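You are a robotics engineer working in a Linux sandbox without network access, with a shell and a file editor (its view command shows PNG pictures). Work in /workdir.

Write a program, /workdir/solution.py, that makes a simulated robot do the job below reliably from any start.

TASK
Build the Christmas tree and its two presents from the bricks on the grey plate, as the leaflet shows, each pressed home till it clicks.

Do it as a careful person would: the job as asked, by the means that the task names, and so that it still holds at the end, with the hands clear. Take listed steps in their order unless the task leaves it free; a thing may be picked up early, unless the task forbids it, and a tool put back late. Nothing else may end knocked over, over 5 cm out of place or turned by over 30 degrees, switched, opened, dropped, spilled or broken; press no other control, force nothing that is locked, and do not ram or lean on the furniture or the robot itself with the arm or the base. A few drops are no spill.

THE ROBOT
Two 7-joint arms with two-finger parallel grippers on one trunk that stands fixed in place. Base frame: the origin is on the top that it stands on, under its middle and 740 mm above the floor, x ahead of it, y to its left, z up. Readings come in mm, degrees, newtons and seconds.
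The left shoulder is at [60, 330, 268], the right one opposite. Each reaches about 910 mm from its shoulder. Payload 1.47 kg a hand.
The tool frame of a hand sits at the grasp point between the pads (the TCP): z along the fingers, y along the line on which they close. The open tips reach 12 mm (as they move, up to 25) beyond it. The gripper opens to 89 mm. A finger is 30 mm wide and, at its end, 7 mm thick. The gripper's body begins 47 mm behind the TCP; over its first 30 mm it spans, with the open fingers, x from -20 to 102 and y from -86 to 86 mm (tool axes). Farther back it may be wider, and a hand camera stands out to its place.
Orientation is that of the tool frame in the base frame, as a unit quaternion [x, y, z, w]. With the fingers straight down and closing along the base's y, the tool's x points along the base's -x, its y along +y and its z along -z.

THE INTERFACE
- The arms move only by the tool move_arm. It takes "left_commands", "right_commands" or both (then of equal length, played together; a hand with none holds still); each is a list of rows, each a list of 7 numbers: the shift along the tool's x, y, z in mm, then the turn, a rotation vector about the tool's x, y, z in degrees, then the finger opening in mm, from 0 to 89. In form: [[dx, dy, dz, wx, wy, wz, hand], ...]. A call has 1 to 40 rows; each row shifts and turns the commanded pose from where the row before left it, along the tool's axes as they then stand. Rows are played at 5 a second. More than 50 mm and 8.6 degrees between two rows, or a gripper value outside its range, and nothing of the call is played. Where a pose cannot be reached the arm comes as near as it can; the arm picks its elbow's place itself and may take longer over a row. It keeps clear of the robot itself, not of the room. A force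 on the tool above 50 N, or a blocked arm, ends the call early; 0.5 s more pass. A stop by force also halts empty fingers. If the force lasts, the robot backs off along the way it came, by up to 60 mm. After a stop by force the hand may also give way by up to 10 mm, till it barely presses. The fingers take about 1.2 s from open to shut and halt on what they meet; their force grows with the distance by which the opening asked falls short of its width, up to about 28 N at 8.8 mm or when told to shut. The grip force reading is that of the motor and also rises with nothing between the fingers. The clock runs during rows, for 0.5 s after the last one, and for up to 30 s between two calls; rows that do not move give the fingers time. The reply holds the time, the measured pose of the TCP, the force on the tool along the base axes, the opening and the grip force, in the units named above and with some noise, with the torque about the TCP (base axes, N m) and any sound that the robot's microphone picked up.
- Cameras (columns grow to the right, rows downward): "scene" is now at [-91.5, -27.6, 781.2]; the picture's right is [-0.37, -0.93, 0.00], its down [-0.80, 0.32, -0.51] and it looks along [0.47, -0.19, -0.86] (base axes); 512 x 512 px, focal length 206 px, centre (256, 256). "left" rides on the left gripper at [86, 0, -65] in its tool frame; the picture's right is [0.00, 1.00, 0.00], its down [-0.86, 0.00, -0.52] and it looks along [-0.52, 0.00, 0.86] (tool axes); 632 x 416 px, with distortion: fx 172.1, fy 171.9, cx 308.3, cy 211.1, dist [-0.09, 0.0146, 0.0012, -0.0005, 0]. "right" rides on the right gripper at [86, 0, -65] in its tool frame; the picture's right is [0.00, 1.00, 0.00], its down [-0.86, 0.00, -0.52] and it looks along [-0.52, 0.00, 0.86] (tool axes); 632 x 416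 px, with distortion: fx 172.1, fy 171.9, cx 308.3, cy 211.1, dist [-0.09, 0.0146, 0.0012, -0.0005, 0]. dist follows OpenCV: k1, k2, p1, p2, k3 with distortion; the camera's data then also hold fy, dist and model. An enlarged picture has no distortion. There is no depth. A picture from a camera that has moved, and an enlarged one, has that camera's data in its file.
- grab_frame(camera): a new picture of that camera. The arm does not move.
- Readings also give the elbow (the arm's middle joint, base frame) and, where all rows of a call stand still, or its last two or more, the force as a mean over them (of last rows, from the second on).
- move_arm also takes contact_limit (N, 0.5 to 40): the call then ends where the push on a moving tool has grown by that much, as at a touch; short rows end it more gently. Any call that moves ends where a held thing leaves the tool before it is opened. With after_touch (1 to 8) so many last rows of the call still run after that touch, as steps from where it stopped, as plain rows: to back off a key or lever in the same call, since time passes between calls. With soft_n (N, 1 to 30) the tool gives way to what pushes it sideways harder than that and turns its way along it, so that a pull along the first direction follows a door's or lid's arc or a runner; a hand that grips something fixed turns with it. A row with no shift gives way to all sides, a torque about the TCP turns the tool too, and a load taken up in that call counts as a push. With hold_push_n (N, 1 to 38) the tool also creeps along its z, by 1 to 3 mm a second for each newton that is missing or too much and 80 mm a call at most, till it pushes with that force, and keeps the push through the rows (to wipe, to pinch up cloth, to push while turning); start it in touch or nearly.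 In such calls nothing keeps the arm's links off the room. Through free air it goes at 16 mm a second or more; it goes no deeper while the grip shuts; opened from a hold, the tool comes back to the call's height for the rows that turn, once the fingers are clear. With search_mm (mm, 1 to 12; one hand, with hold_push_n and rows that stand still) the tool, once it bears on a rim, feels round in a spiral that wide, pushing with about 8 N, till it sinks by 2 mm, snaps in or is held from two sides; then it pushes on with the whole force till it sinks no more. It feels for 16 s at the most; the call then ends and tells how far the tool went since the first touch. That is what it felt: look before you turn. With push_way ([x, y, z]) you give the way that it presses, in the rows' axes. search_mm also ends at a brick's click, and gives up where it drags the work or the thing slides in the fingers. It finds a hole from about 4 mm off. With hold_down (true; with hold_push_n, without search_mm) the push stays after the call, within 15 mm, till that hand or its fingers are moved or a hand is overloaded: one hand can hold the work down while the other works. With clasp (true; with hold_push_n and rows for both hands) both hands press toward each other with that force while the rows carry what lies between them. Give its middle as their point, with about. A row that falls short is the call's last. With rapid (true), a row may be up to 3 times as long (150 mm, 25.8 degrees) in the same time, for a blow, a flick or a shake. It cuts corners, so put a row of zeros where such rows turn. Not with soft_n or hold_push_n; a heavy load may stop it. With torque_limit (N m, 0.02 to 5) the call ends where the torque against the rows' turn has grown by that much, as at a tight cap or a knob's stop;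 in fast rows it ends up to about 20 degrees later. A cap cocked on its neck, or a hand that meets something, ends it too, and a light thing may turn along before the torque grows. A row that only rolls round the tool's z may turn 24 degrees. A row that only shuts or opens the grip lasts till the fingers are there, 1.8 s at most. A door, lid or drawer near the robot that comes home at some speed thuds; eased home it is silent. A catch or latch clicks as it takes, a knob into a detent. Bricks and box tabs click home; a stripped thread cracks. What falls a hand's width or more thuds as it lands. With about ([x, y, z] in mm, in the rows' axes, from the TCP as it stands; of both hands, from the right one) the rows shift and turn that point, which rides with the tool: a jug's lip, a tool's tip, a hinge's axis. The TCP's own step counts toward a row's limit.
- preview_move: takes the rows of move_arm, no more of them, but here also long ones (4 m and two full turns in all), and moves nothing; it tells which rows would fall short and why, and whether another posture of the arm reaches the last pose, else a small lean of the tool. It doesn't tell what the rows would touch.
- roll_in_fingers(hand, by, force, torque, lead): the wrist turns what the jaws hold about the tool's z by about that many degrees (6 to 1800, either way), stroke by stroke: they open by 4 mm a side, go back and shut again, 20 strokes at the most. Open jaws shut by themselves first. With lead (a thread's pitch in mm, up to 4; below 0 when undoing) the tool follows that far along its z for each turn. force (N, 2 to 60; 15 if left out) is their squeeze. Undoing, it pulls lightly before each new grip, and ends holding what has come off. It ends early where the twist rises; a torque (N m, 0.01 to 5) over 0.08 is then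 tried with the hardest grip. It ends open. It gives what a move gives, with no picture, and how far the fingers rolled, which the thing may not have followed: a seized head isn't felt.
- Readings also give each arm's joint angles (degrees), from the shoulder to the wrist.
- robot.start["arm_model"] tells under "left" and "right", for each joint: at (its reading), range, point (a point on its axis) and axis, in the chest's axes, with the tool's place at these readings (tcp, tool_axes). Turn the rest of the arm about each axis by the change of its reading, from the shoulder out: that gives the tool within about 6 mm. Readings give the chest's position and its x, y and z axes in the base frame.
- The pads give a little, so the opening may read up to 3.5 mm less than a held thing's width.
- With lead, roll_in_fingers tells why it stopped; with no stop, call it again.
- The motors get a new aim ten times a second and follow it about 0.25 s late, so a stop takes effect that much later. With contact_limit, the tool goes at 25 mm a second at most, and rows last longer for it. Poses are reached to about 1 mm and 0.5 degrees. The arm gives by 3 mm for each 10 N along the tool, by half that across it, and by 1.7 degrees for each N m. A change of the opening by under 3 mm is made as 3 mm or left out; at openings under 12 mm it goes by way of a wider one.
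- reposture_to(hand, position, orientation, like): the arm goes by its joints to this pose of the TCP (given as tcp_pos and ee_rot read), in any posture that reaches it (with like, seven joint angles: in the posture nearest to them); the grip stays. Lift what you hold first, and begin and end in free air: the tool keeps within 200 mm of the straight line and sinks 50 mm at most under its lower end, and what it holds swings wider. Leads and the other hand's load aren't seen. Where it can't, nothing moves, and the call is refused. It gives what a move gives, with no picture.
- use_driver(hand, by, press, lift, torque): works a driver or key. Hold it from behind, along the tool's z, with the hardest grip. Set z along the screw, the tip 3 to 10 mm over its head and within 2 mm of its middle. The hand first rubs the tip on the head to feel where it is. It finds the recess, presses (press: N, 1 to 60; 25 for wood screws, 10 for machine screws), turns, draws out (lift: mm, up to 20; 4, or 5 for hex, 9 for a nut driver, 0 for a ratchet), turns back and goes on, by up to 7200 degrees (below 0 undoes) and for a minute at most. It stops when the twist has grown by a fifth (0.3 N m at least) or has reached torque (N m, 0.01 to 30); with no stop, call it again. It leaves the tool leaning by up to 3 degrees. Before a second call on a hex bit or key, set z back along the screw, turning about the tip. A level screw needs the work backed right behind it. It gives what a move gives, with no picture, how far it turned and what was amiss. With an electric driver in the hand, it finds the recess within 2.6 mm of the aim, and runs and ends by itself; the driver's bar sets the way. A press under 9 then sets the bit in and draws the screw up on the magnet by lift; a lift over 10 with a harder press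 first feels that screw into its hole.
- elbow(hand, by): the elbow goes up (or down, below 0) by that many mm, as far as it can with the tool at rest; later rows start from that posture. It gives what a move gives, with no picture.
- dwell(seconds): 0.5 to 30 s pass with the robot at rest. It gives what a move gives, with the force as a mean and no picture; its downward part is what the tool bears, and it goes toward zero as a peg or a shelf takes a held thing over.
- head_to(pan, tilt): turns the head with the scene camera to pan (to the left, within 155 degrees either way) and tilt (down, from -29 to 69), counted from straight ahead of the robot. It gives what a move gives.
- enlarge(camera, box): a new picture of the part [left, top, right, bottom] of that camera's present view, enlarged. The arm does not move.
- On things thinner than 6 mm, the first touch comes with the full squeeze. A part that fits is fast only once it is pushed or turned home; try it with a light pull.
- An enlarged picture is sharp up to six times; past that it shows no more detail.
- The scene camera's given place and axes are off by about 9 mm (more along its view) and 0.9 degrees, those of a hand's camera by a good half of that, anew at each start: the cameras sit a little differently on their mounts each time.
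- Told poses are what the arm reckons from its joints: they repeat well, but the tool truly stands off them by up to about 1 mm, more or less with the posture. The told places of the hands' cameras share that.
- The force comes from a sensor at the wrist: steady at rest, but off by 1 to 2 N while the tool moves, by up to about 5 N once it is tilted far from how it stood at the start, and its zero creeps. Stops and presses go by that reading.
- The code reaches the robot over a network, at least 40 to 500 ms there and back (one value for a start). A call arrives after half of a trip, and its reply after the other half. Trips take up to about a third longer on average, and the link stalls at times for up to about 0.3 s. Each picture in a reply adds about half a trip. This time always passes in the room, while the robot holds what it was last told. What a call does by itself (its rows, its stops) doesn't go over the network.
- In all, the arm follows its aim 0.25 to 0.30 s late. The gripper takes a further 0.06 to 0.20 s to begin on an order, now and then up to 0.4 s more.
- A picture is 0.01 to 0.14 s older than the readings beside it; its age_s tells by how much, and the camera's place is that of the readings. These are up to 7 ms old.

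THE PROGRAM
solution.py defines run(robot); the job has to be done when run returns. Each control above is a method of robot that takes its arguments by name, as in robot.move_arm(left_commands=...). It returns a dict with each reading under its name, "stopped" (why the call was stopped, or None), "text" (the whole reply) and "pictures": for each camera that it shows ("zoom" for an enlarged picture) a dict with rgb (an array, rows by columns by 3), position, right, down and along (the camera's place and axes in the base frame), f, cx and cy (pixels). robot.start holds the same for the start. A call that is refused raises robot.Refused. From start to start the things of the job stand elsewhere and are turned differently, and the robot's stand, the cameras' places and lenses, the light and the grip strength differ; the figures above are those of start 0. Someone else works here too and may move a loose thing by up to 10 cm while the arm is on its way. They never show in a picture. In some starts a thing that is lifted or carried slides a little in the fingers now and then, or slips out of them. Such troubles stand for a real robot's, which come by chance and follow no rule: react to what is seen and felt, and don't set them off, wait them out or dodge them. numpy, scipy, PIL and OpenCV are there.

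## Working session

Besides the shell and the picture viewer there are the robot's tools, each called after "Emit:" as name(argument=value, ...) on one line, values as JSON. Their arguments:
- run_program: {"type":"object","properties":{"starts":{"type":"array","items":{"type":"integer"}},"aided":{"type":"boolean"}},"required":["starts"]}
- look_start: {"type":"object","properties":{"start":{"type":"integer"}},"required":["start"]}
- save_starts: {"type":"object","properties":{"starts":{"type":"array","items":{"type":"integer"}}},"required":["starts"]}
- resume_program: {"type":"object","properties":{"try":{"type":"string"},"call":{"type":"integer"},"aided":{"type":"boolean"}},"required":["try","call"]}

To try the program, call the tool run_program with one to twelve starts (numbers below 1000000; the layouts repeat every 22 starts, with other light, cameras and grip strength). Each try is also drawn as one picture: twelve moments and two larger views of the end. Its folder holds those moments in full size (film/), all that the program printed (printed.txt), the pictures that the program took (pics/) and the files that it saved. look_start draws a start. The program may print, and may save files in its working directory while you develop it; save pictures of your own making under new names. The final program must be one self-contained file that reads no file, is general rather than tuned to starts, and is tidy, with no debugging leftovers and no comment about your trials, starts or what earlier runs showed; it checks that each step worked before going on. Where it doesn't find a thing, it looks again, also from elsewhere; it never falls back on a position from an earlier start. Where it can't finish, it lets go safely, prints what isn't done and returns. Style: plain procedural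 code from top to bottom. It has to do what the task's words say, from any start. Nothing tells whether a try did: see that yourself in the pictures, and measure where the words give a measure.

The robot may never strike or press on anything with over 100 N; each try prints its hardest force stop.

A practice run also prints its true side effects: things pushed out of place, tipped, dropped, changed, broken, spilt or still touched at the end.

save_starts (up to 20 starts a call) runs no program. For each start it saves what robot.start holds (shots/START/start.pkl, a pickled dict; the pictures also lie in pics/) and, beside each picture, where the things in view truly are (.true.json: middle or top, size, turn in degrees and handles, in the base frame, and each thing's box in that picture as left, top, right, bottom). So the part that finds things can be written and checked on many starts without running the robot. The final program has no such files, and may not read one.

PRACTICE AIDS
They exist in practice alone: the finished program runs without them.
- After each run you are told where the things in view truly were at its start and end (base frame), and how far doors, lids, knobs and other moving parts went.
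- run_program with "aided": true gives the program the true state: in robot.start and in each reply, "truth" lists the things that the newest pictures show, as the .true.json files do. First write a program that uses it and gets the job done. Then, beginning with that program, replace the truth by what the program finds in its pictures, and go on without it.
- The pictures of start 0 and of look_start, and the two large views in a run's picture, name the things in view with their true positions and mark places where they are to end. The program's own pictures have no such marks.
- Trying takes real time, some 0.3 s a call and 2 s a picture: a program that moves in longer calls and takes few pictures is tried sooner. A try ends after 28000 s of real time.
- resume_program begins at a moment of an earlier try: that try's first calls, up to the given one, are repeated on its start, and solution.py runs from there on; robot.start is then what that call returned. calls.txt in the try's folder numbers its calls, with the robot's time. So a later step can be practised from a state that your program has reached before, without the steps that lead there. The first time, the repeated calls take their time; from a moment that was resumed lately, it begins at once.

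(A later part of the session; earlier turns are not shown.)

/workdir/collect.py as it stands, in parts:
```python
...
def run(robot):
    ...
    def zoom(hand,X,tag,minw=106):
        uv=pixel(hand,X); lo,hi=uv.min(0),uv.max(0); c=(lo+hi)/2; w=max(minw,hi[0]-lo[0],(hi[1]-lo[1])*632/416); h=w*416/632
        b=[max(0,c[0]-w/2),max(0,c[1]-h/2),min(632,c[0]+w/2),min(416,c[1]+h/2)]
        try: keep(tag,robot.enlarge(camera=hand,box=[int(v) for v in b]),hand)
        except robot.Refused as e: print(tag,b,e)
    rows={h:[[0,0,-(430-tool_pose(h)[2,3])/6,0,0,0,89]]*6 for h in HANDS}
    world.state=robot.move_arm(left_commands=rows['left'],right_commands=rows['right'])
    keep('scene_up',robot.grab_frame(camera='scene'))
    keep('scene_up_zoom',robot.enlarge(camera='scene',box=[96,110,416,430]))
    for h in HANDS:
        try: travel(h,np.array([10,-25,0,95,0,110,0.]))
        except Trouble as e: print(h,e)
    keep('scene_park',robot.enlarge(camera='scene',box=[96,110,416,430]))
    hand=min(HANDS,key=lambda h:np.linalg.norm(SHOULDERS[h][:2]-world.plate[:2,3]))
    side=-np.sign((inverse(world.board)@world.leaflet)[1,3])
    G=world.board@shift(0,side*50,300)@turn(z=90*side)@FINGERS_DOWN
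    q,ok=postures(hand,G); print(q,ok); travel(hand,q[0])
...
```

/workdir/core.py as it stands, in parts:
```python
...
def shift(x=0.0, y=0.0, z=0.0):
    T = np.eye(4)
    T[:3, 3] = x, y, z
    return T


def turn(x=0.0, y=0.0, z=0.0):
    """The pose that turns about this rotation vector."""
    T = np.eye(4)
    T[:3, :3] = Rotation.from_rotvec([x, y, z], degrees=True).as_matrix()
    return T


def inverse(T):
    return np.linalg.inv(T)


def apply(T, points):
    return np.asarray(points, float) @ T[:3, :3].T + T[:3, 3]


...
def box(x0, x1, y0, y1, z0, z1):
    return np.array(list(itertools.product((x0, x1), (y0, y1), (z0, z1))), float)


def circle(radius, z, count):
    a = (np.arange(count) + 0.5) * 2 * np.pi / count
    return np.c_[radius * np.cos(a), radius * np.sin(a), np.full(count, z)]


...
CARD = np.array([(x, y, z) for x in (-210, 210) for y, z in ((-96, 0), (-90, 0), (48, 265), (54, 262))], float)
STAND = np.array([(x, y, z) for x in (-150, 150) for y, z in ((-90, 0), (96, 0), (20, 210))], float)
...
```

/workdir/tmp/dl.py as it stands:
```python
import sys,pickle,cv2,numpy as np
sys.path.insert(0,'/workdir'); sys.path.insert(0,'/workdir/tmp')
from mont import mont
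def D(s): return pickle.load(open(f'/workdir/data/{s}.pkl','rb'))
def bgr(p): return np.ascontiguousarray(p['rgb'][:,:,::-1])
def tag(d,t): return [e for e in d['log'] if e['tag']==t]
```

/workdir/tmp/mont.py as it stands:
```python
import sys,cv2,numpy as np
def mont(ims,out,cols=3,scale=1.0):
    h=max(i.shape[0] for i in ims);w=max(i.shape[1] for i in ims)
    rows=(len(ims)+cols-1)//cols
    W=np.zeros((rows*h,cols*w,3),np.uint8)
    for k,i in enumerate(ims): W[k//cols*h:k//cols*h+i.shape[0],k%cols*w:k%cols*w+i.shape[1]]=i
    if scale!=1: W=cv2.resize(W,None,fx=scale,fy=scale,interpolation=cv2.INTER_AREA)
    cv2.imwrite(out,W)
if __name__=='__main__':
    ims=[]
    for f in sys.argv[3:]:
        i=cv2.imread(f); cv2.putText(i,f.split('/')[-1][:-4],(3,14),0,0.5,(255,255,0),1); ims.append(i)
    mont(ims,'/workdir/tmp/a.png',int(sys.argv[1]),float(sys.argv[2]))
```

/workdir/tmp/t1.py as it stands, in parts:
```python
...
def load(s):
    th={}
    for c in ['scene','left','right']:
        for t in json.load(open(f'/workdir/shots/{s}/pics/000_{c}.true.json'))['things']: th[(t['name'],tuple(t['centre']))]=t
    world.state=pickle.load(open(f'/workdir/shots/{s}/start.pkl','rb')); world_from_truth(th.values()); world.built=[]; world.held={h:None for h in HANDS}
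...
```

View /workdir/tmp/a.png

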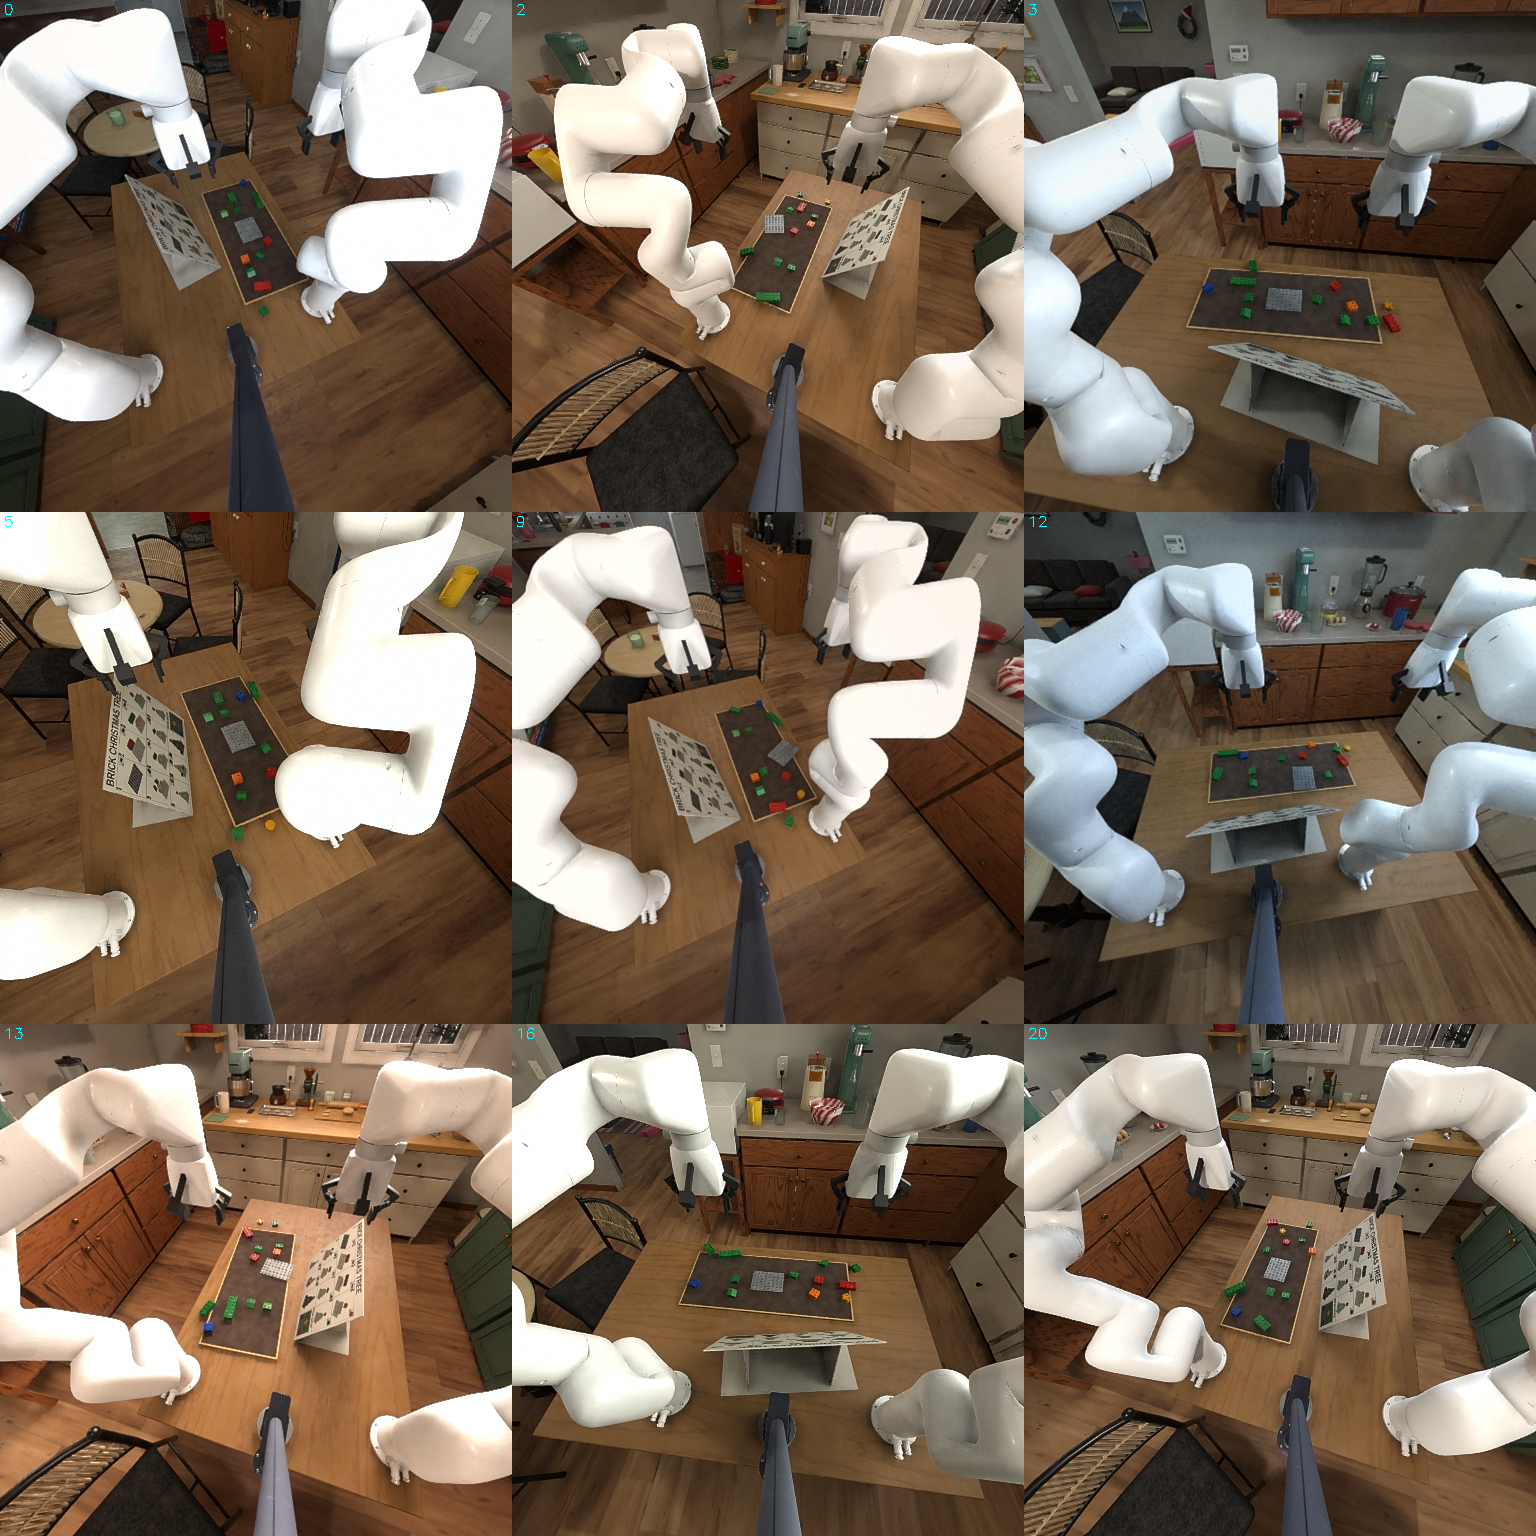

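```bash
cd /workdir && python3 - <<'E'
import sys; sys.path.insert(0,'/workdir/tmp')
from dl import *
ims=[]
for s in [0,2,3,5,9,12,13,16,20]:
    d=D(s); i=bgr(tag(d,'wide')[0]['pic']); cv2.putText(i,str(s),(3,14),0,0.5,(255,255,0),1); ims.append(i)
mont(ims,'/workdir/tmp/a.png',3,1)
ims=[]
for s in [13,1]:
    d=D(s)
    for e in tag(d,'brick'):
        i=bgr(e['pic']); ims.append(i[60:356,150:480])
mont(ims,'/workdir/tmp/b.png',6,1)
E
```

```text
(no output)
```

View /workdir/tmp/a.png

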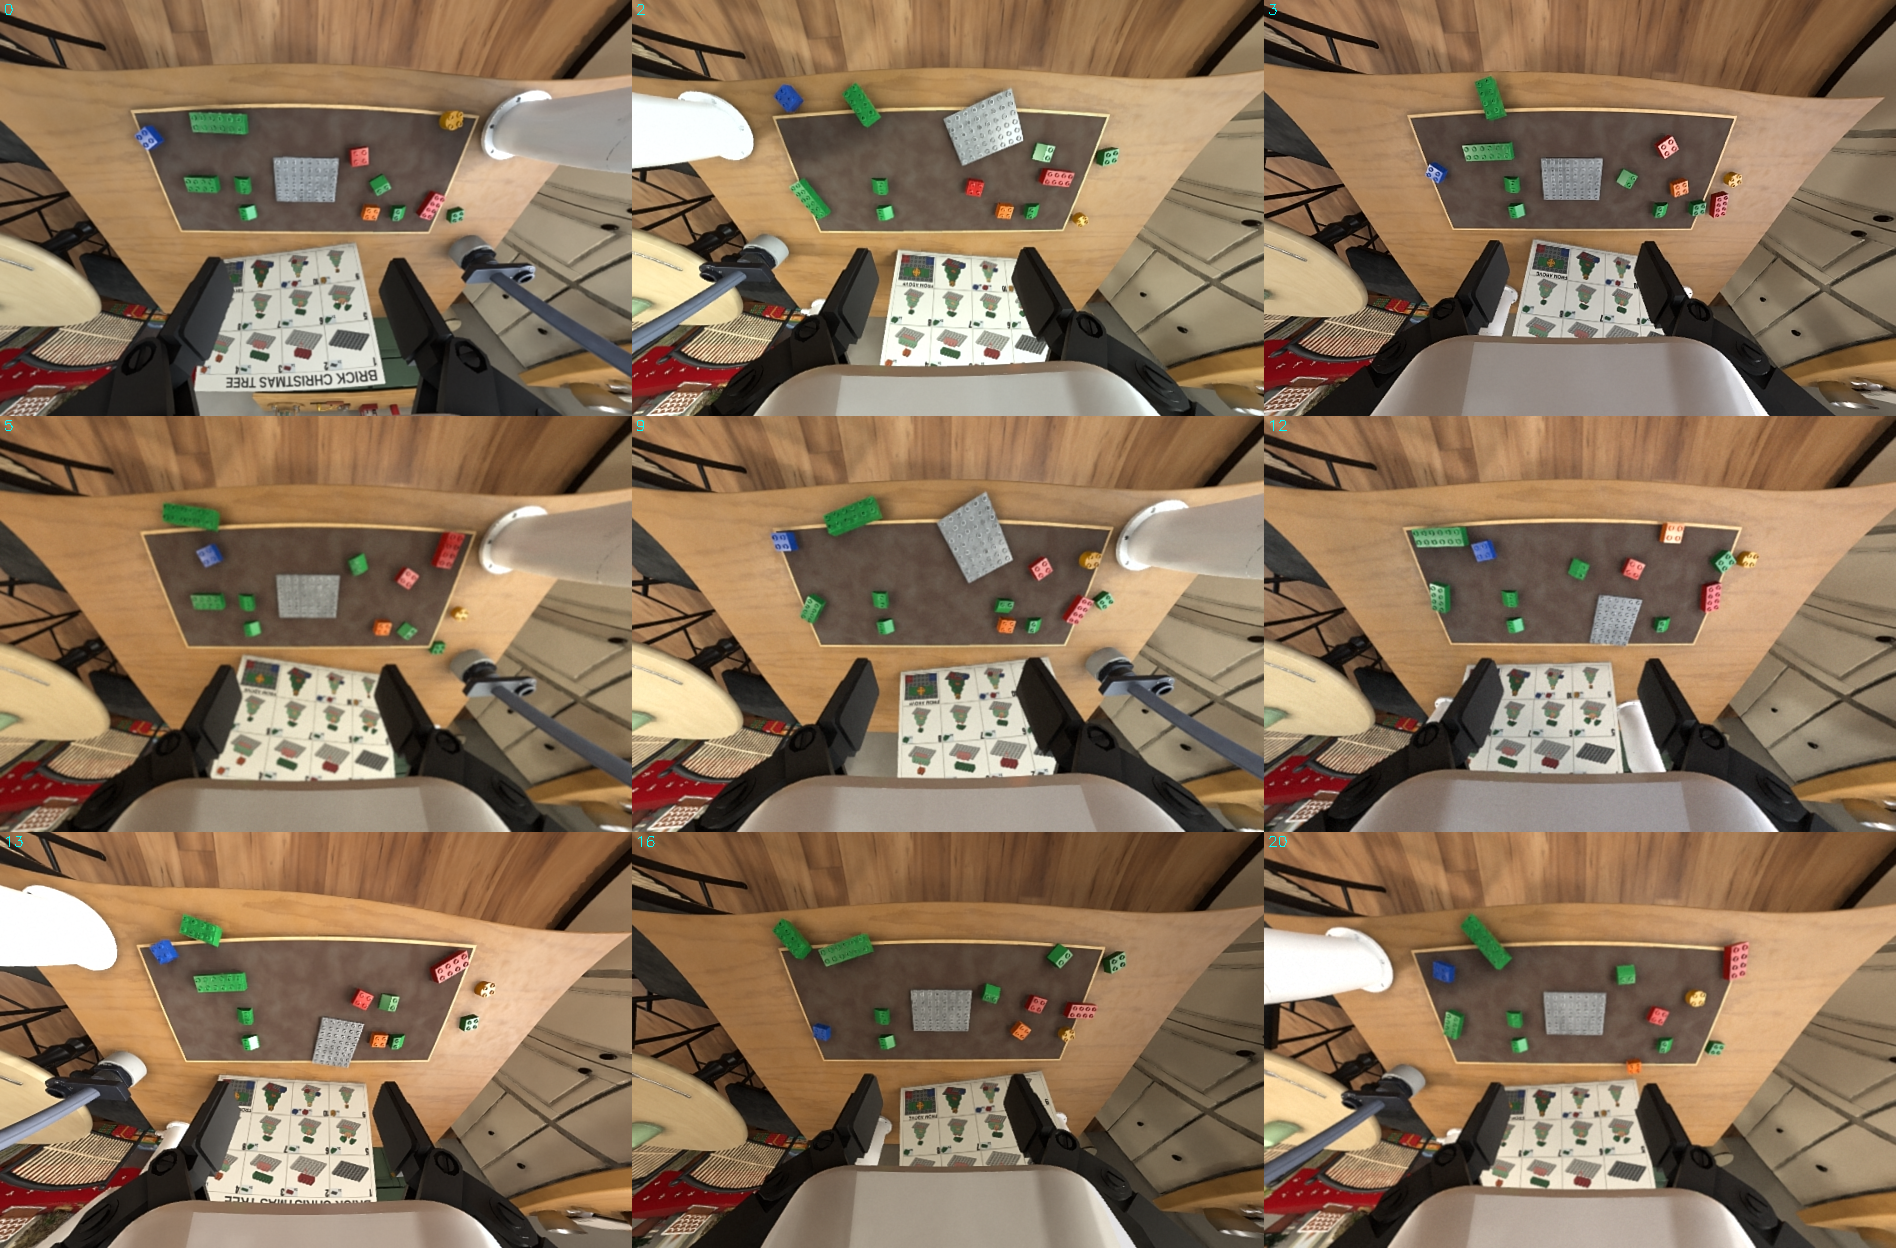

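View /workdir/tmp/b.png

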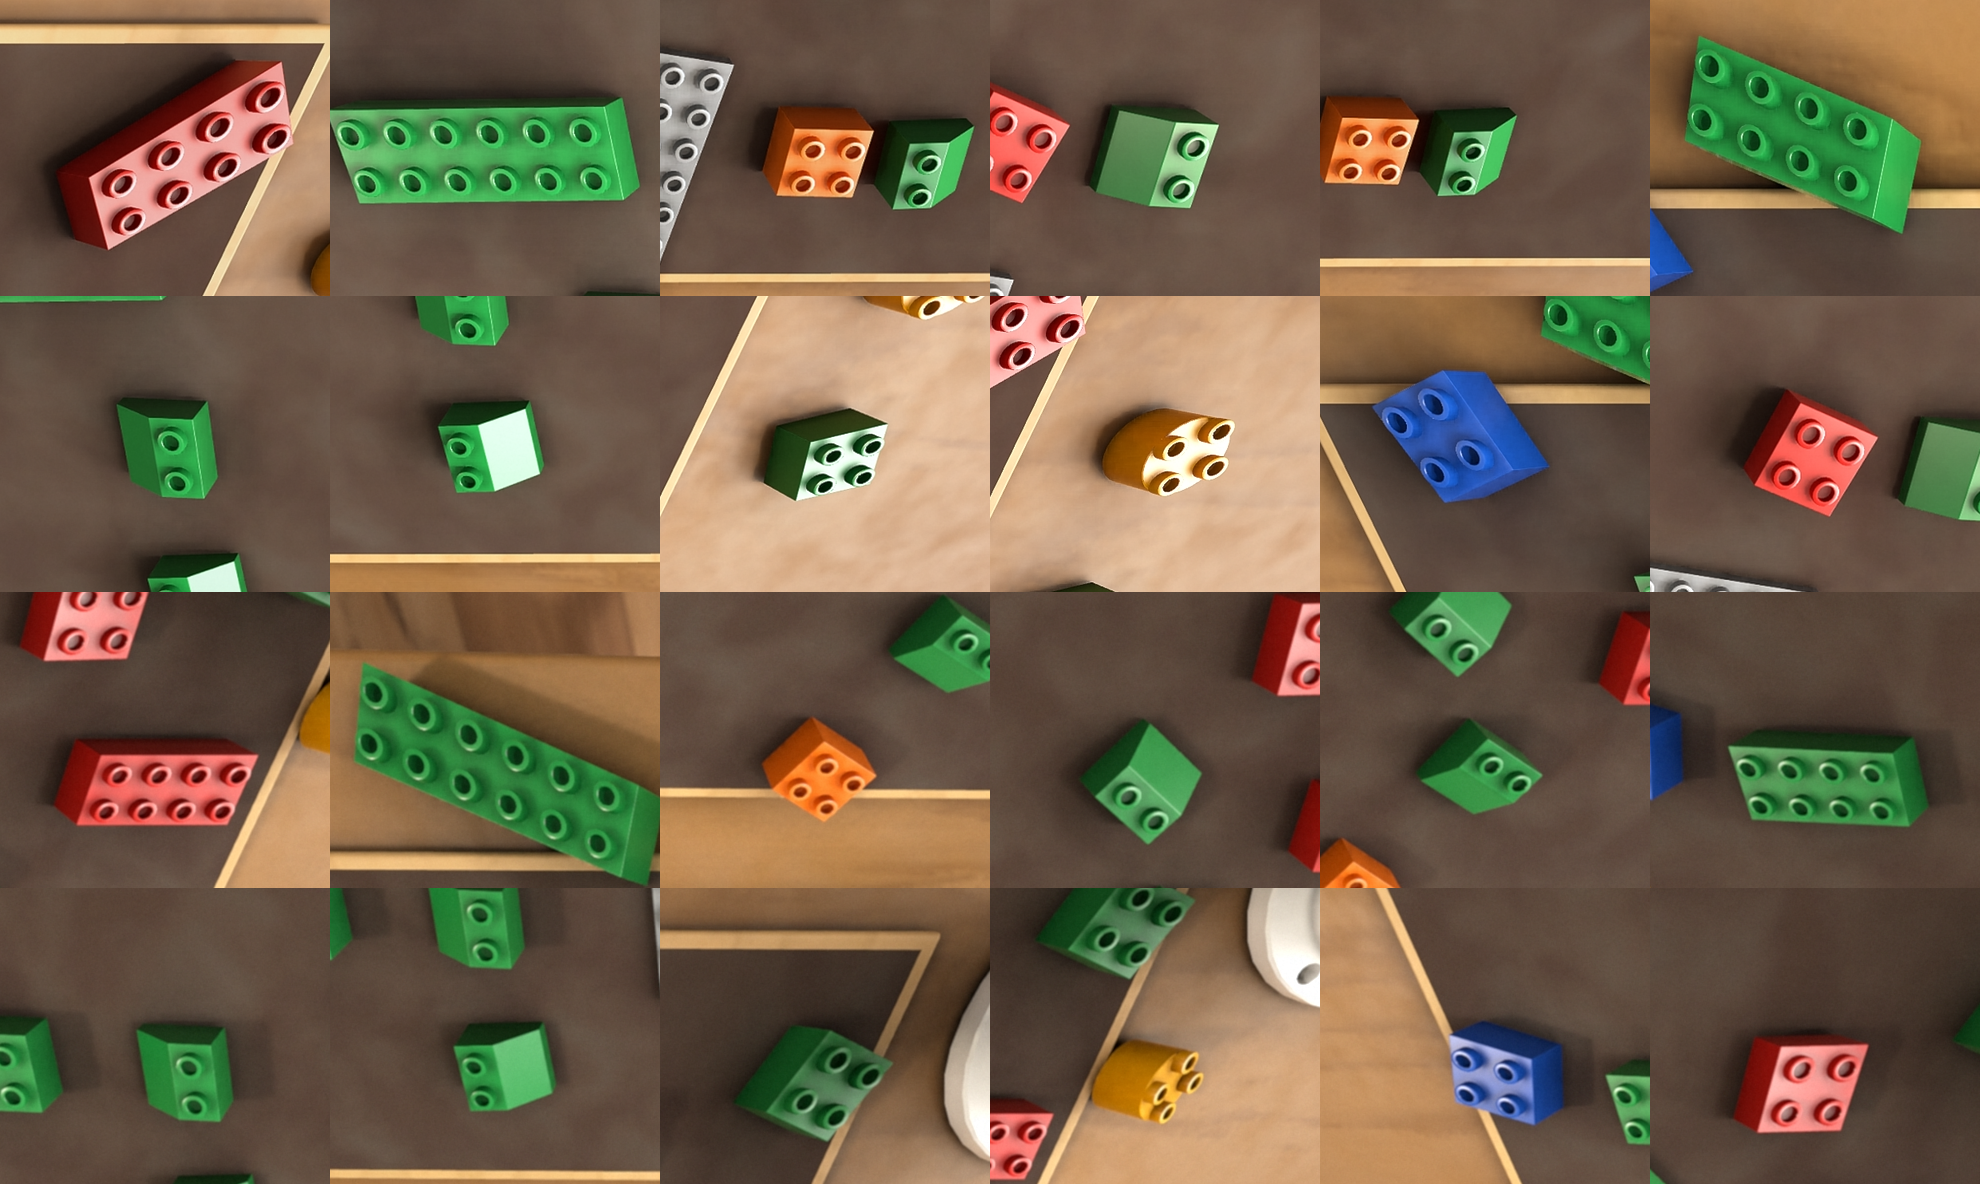

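```bash
cd /workdir && cat >> tmp/dl.py <<'E'
from core import *
np.set_printoptions(precision=2, suppress=True, linewidth=170)
NAMES={'two-by-four':'2x4','two-by-six':'2x6','sloped':'slope','round':'round','two-by-two':'2x2'}
def kind_of(name): return next(v for k,v in NAMES.items() if k in name)
def truth_of(things):
    w=SimpleNamespace(loose=[])
    for t in things:
        T=shift(t['centre'][0],t['centre'][1],t['foot_top_z'][0])@turn(z=t['yaw'])
        if 'leaflet' in t['name']: w.leaflet=T
        elif 'board' in t['name']: w.board=T
        elif 'plate' in t['name']: w.plate=T
        else: w.loose.append(SimpleNamespace(colour=t['name'].split()[0],kind=kind_of(t['name']),pose=shift(*t['centre'])@turn(z=t['yaw'])@shift(z=-11.7),tilt=t['tilt'],centre=np.array(t['centre']),yaw=t['yaw']))
    if (inverse(w.leaflet)@w.board)[1,3]>0: w.leaflet=w.leaflet@turn(z=180)
    return w
def told(P):
    T=np.eye(4); T[:3,:3]=np.c_[P['right'],P['down'],P['along']]; T[:3,3]=P['position']; return T
def pix(P,X):
    c=apply(inverse(told(P)),X).reshape(-1,3)
    uv,_=cv2.projectPoints(c,np.zeros(3),np.zeros(3),np.array([[P['f'],0,P['cx']],[0,P.get('fy',P['f']),P['cy']],[0,0,1]]),P.get('dist',np.zeros(5)))
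    return uv.reshape(-1,2)
E
python3 - <<'E'
import sys; sys.path.insert(0,'/workdir/tmp')
from dl import *
ims=[];im2=[]
for s in range(22):
    d=D(s); w=truth_of(d['truth']); P=tag(d,'wide')[0]['pic']
    u,v=np.meshgrid(np.linspace(-230,230,380),np.linspace(1.05,-0.05,270))
    X=apply(w.leaflet,np.c_[u.ravel(),-96+144*v.ravel(),265*v.ravel()])
    uv=pix(P,X).reshape(270,380,2).astype(np.float32)
    i=cv2.remap(bgr(P),uv[...,0],uv[...,1],cv2.INTER_CUBIC); cv2.putText(i,str(s),(3,14),0,0.5,(255,255,0),1); ims.append(i)
    if s in (0,2,3,5,12,13):
        P=tag(d,'scene_up_zoom')[0]['pic']; i=bgr(P)
        for part in (CARD,STAND):
            for p in pix(P,apply(w.leaflet,part)): cv2.circle(i,tuple(int(x) for x in p),2,(0,0,255) if part is CARD else (255,0,0),-1)
        for p in pix(P,apply(w.board,box(-330,330,-142.5,142.5,10,10))): cv2.circle(i,tuple(int(x) for x in p),2,(0,255,0),-1)
        im2.append(i)
mont(ims,'/workdir/tmp/a.png',5,1); mont(im2,'/workdir/tmp/b.png',3,1)
E
```

```text
(no output)
```

View /workdir/tmp/a.png

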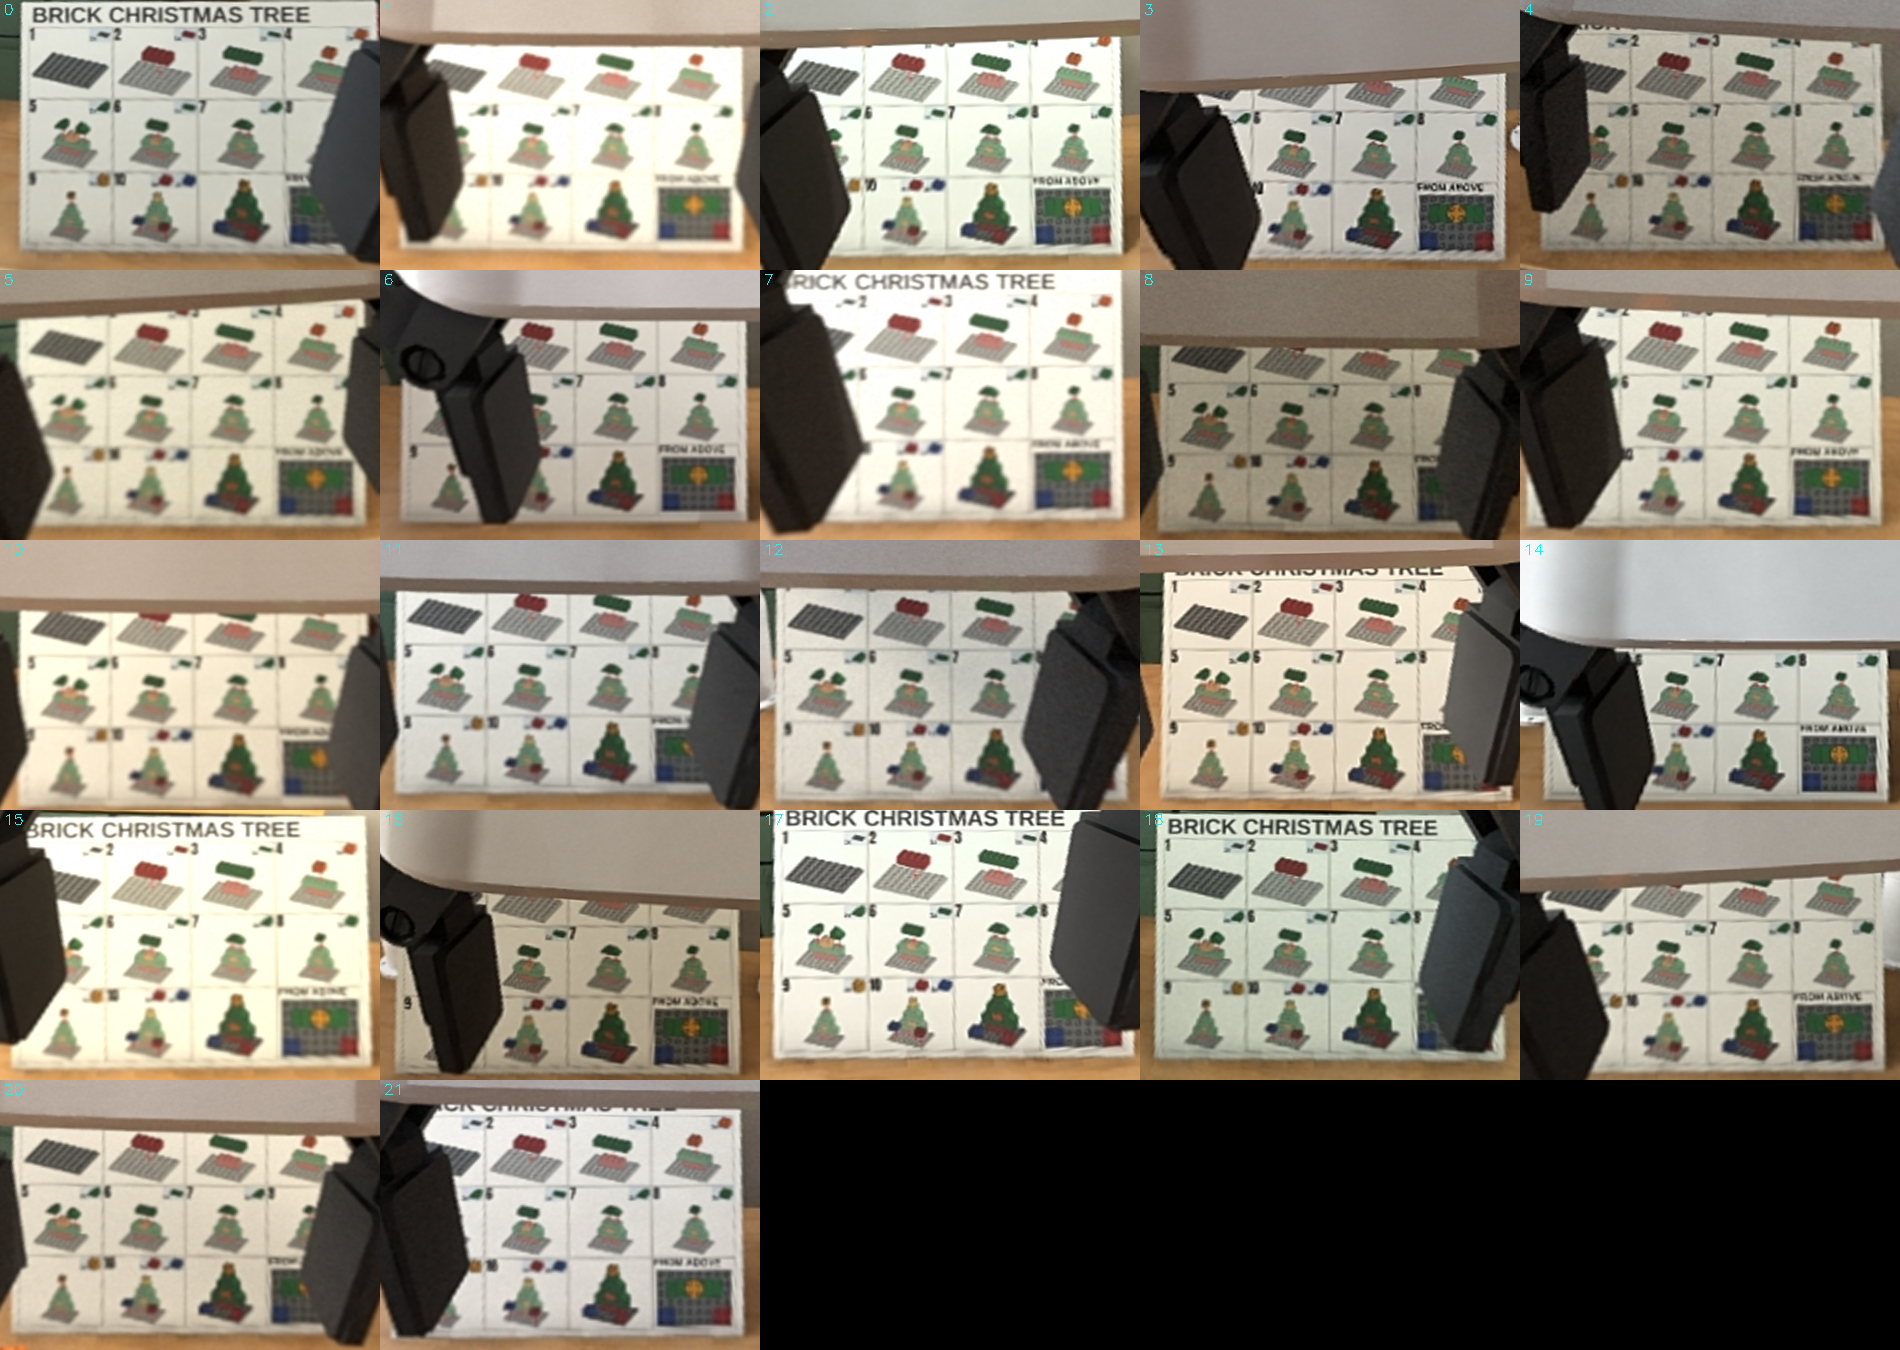

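View /workdir/tmp/b.png

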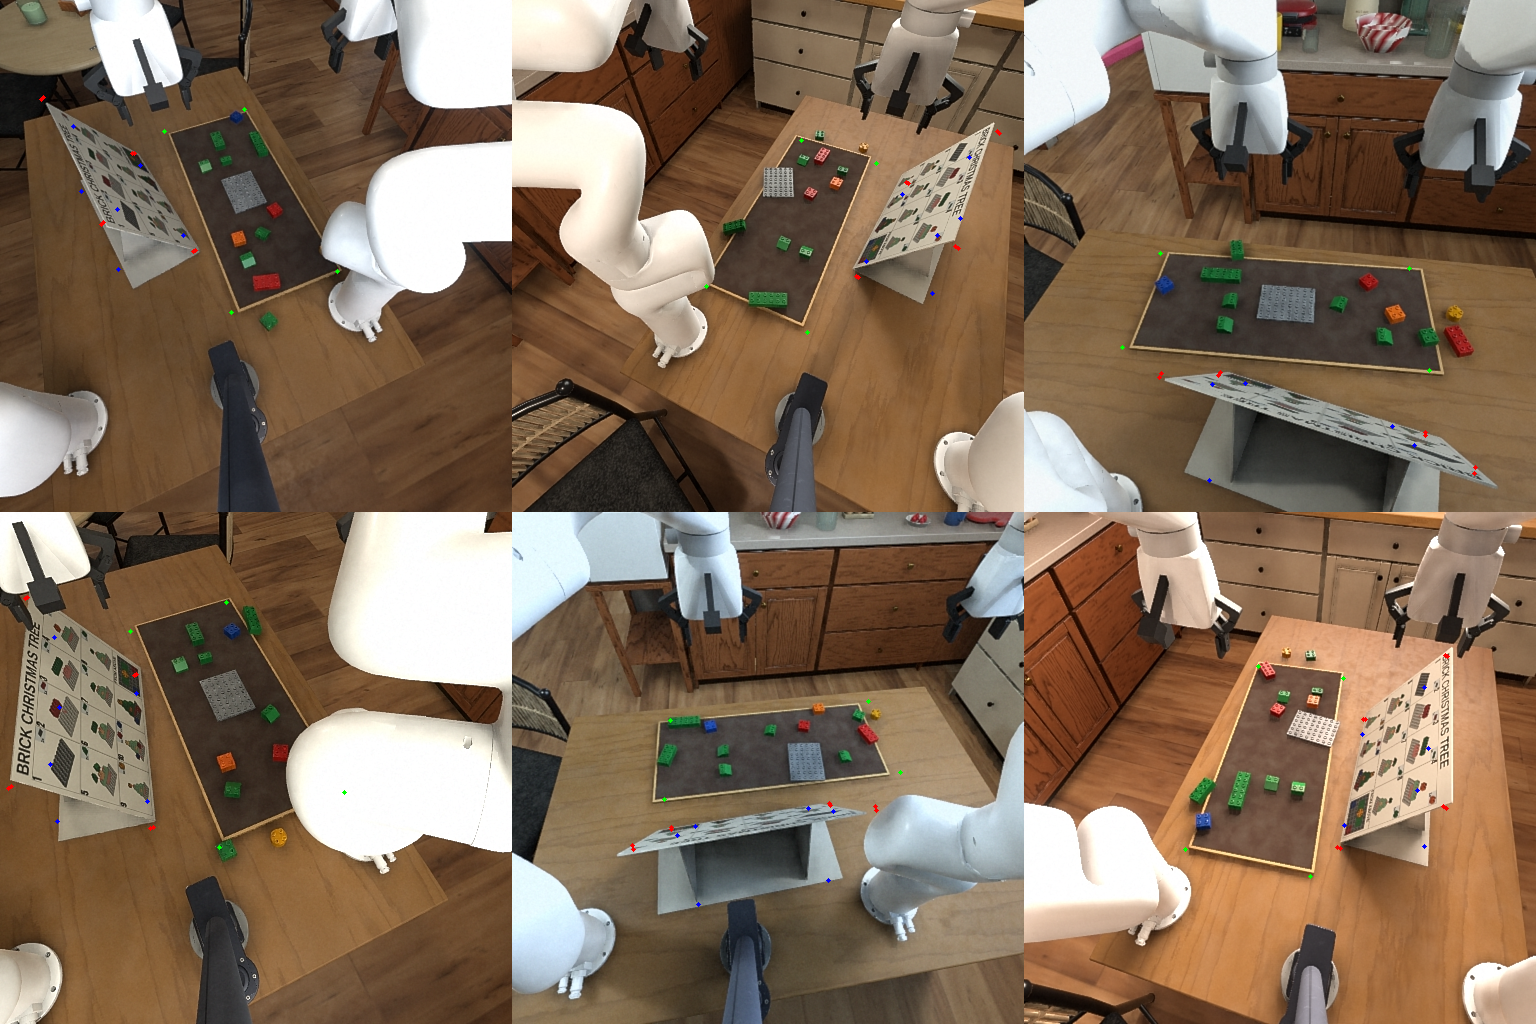

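```bash
cd /workdir && python3 - <<'E'
import sys; sys.path.insert(0,'/workdir/tmp')
from dl import *
ims=[]
for s in [13,8]:
    d=D(s)
    ims+= [bgr(e['pic']) for e in tag(d,'plate')]
e=pickle.load(open('runs/005_start7/exp1.pkl','rb'))
print(type(e), len(e)); 
for k in (e if isinstance(e,dict) else range(len(e))):
    v=e[k]; print(k,type(v), [x if isinstance(x,str) else type(x).__name__ for x in v][:8] if hasattr(v,'__len__') else v)
mont(ims,'/workdir/tmp/a.png',3,1)
E
ls runs/005_start7/pics | grep png | tr '\n' ' '; ls runs/006_start7/pics | grep png | tr '\n' ' '
```

```text
<class 'list'> 20
0 <class 'dict'> ['tag', 'pic', 'hand', 'pose', 'truth', 'gap']
1 <class 'dict'> ['tag', 'pic', 'hand', 'pose', 'truth', 'gap']
2 <class 'dict'> ['tag', 'pic', 'hand', 'pose', 'truth', 'gap']
3 <class 'dict'> ['tag', 'pic', 'hand', 'pose', 'truth', 'gap']
4 <class 'dict'> ['tag', 'pic', 'hand', 'pose', 'truth', 'gap']
5 <class 'dict'> ['tag', 'pic', 'hand', 'pose', 'truth', 'gap']
6 <class 'dict'> ['tag', 'pic', 'hand', 'pose', 'truth', 'gap']
7 <class 'dict'> ['tag', 'pic', 'hand', 'pose', 'truth', 'gap']
8 <class 'dict'> ['tag', 'pic', 'hand', 'pose', 'truth', 'gap']
9 <class 'dict'> ['tag', 'pic', 'hand', 'pose', 'truth', 'gap']
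10 <class 'dict'> ['tag', 'pic', 'hand', 'pose', 'truth', 'gap']
11 <class 'dict'> ['tag', 'pic', 'hand', 'pose', 'truth', 'gap']
12 <class 'dict'> ['tag', 'pic', 'hand', 'pose', 'truth', 'gap']
13 <class 'dict'> ['tag', 'pic', 'hand', 'pose', 'truth', 'gap']
14 <class 'dict'> ['tag', 'pic', 'hand', 'pose', 'truth', 'gap']
15 <class 'dict'> ['tag', 'pic', 'hand', 'pose', 'truth', 'gap']
16 <class 'dict'> ['tag', 'pic', 'hand', 'pose', 'truth', 'gap']
17 <class 'dict'> ['tag', 'pic', 'hand', 'pose', 'truth', 'gap']
18 <class 'dict'> ['tag', 'pic', 'hand', 'pose', 'truth', 'gap']
19 <class 'dict'> ['tag', 'pic', 'hand', 'pose', 'truth', 'gap']
000_left.png 000_right.png 000_scene.png 041_right.png 042_zoom.png 043_zoom.png 045_right.png 046_zoom.png 047_zoom.png 050_right.png 051_zoom.png 052_zoom.png 056_right.png 057_zoom.png 058_zoom.png 061_zoom.png 064_zoom.png 066_zoom.png 069_zoom.png 070_right.png 073_zoom.png 076_zoom.png 080_zoom.png 078_zoom.png 080_zoom.png 084_zoom.png 
```

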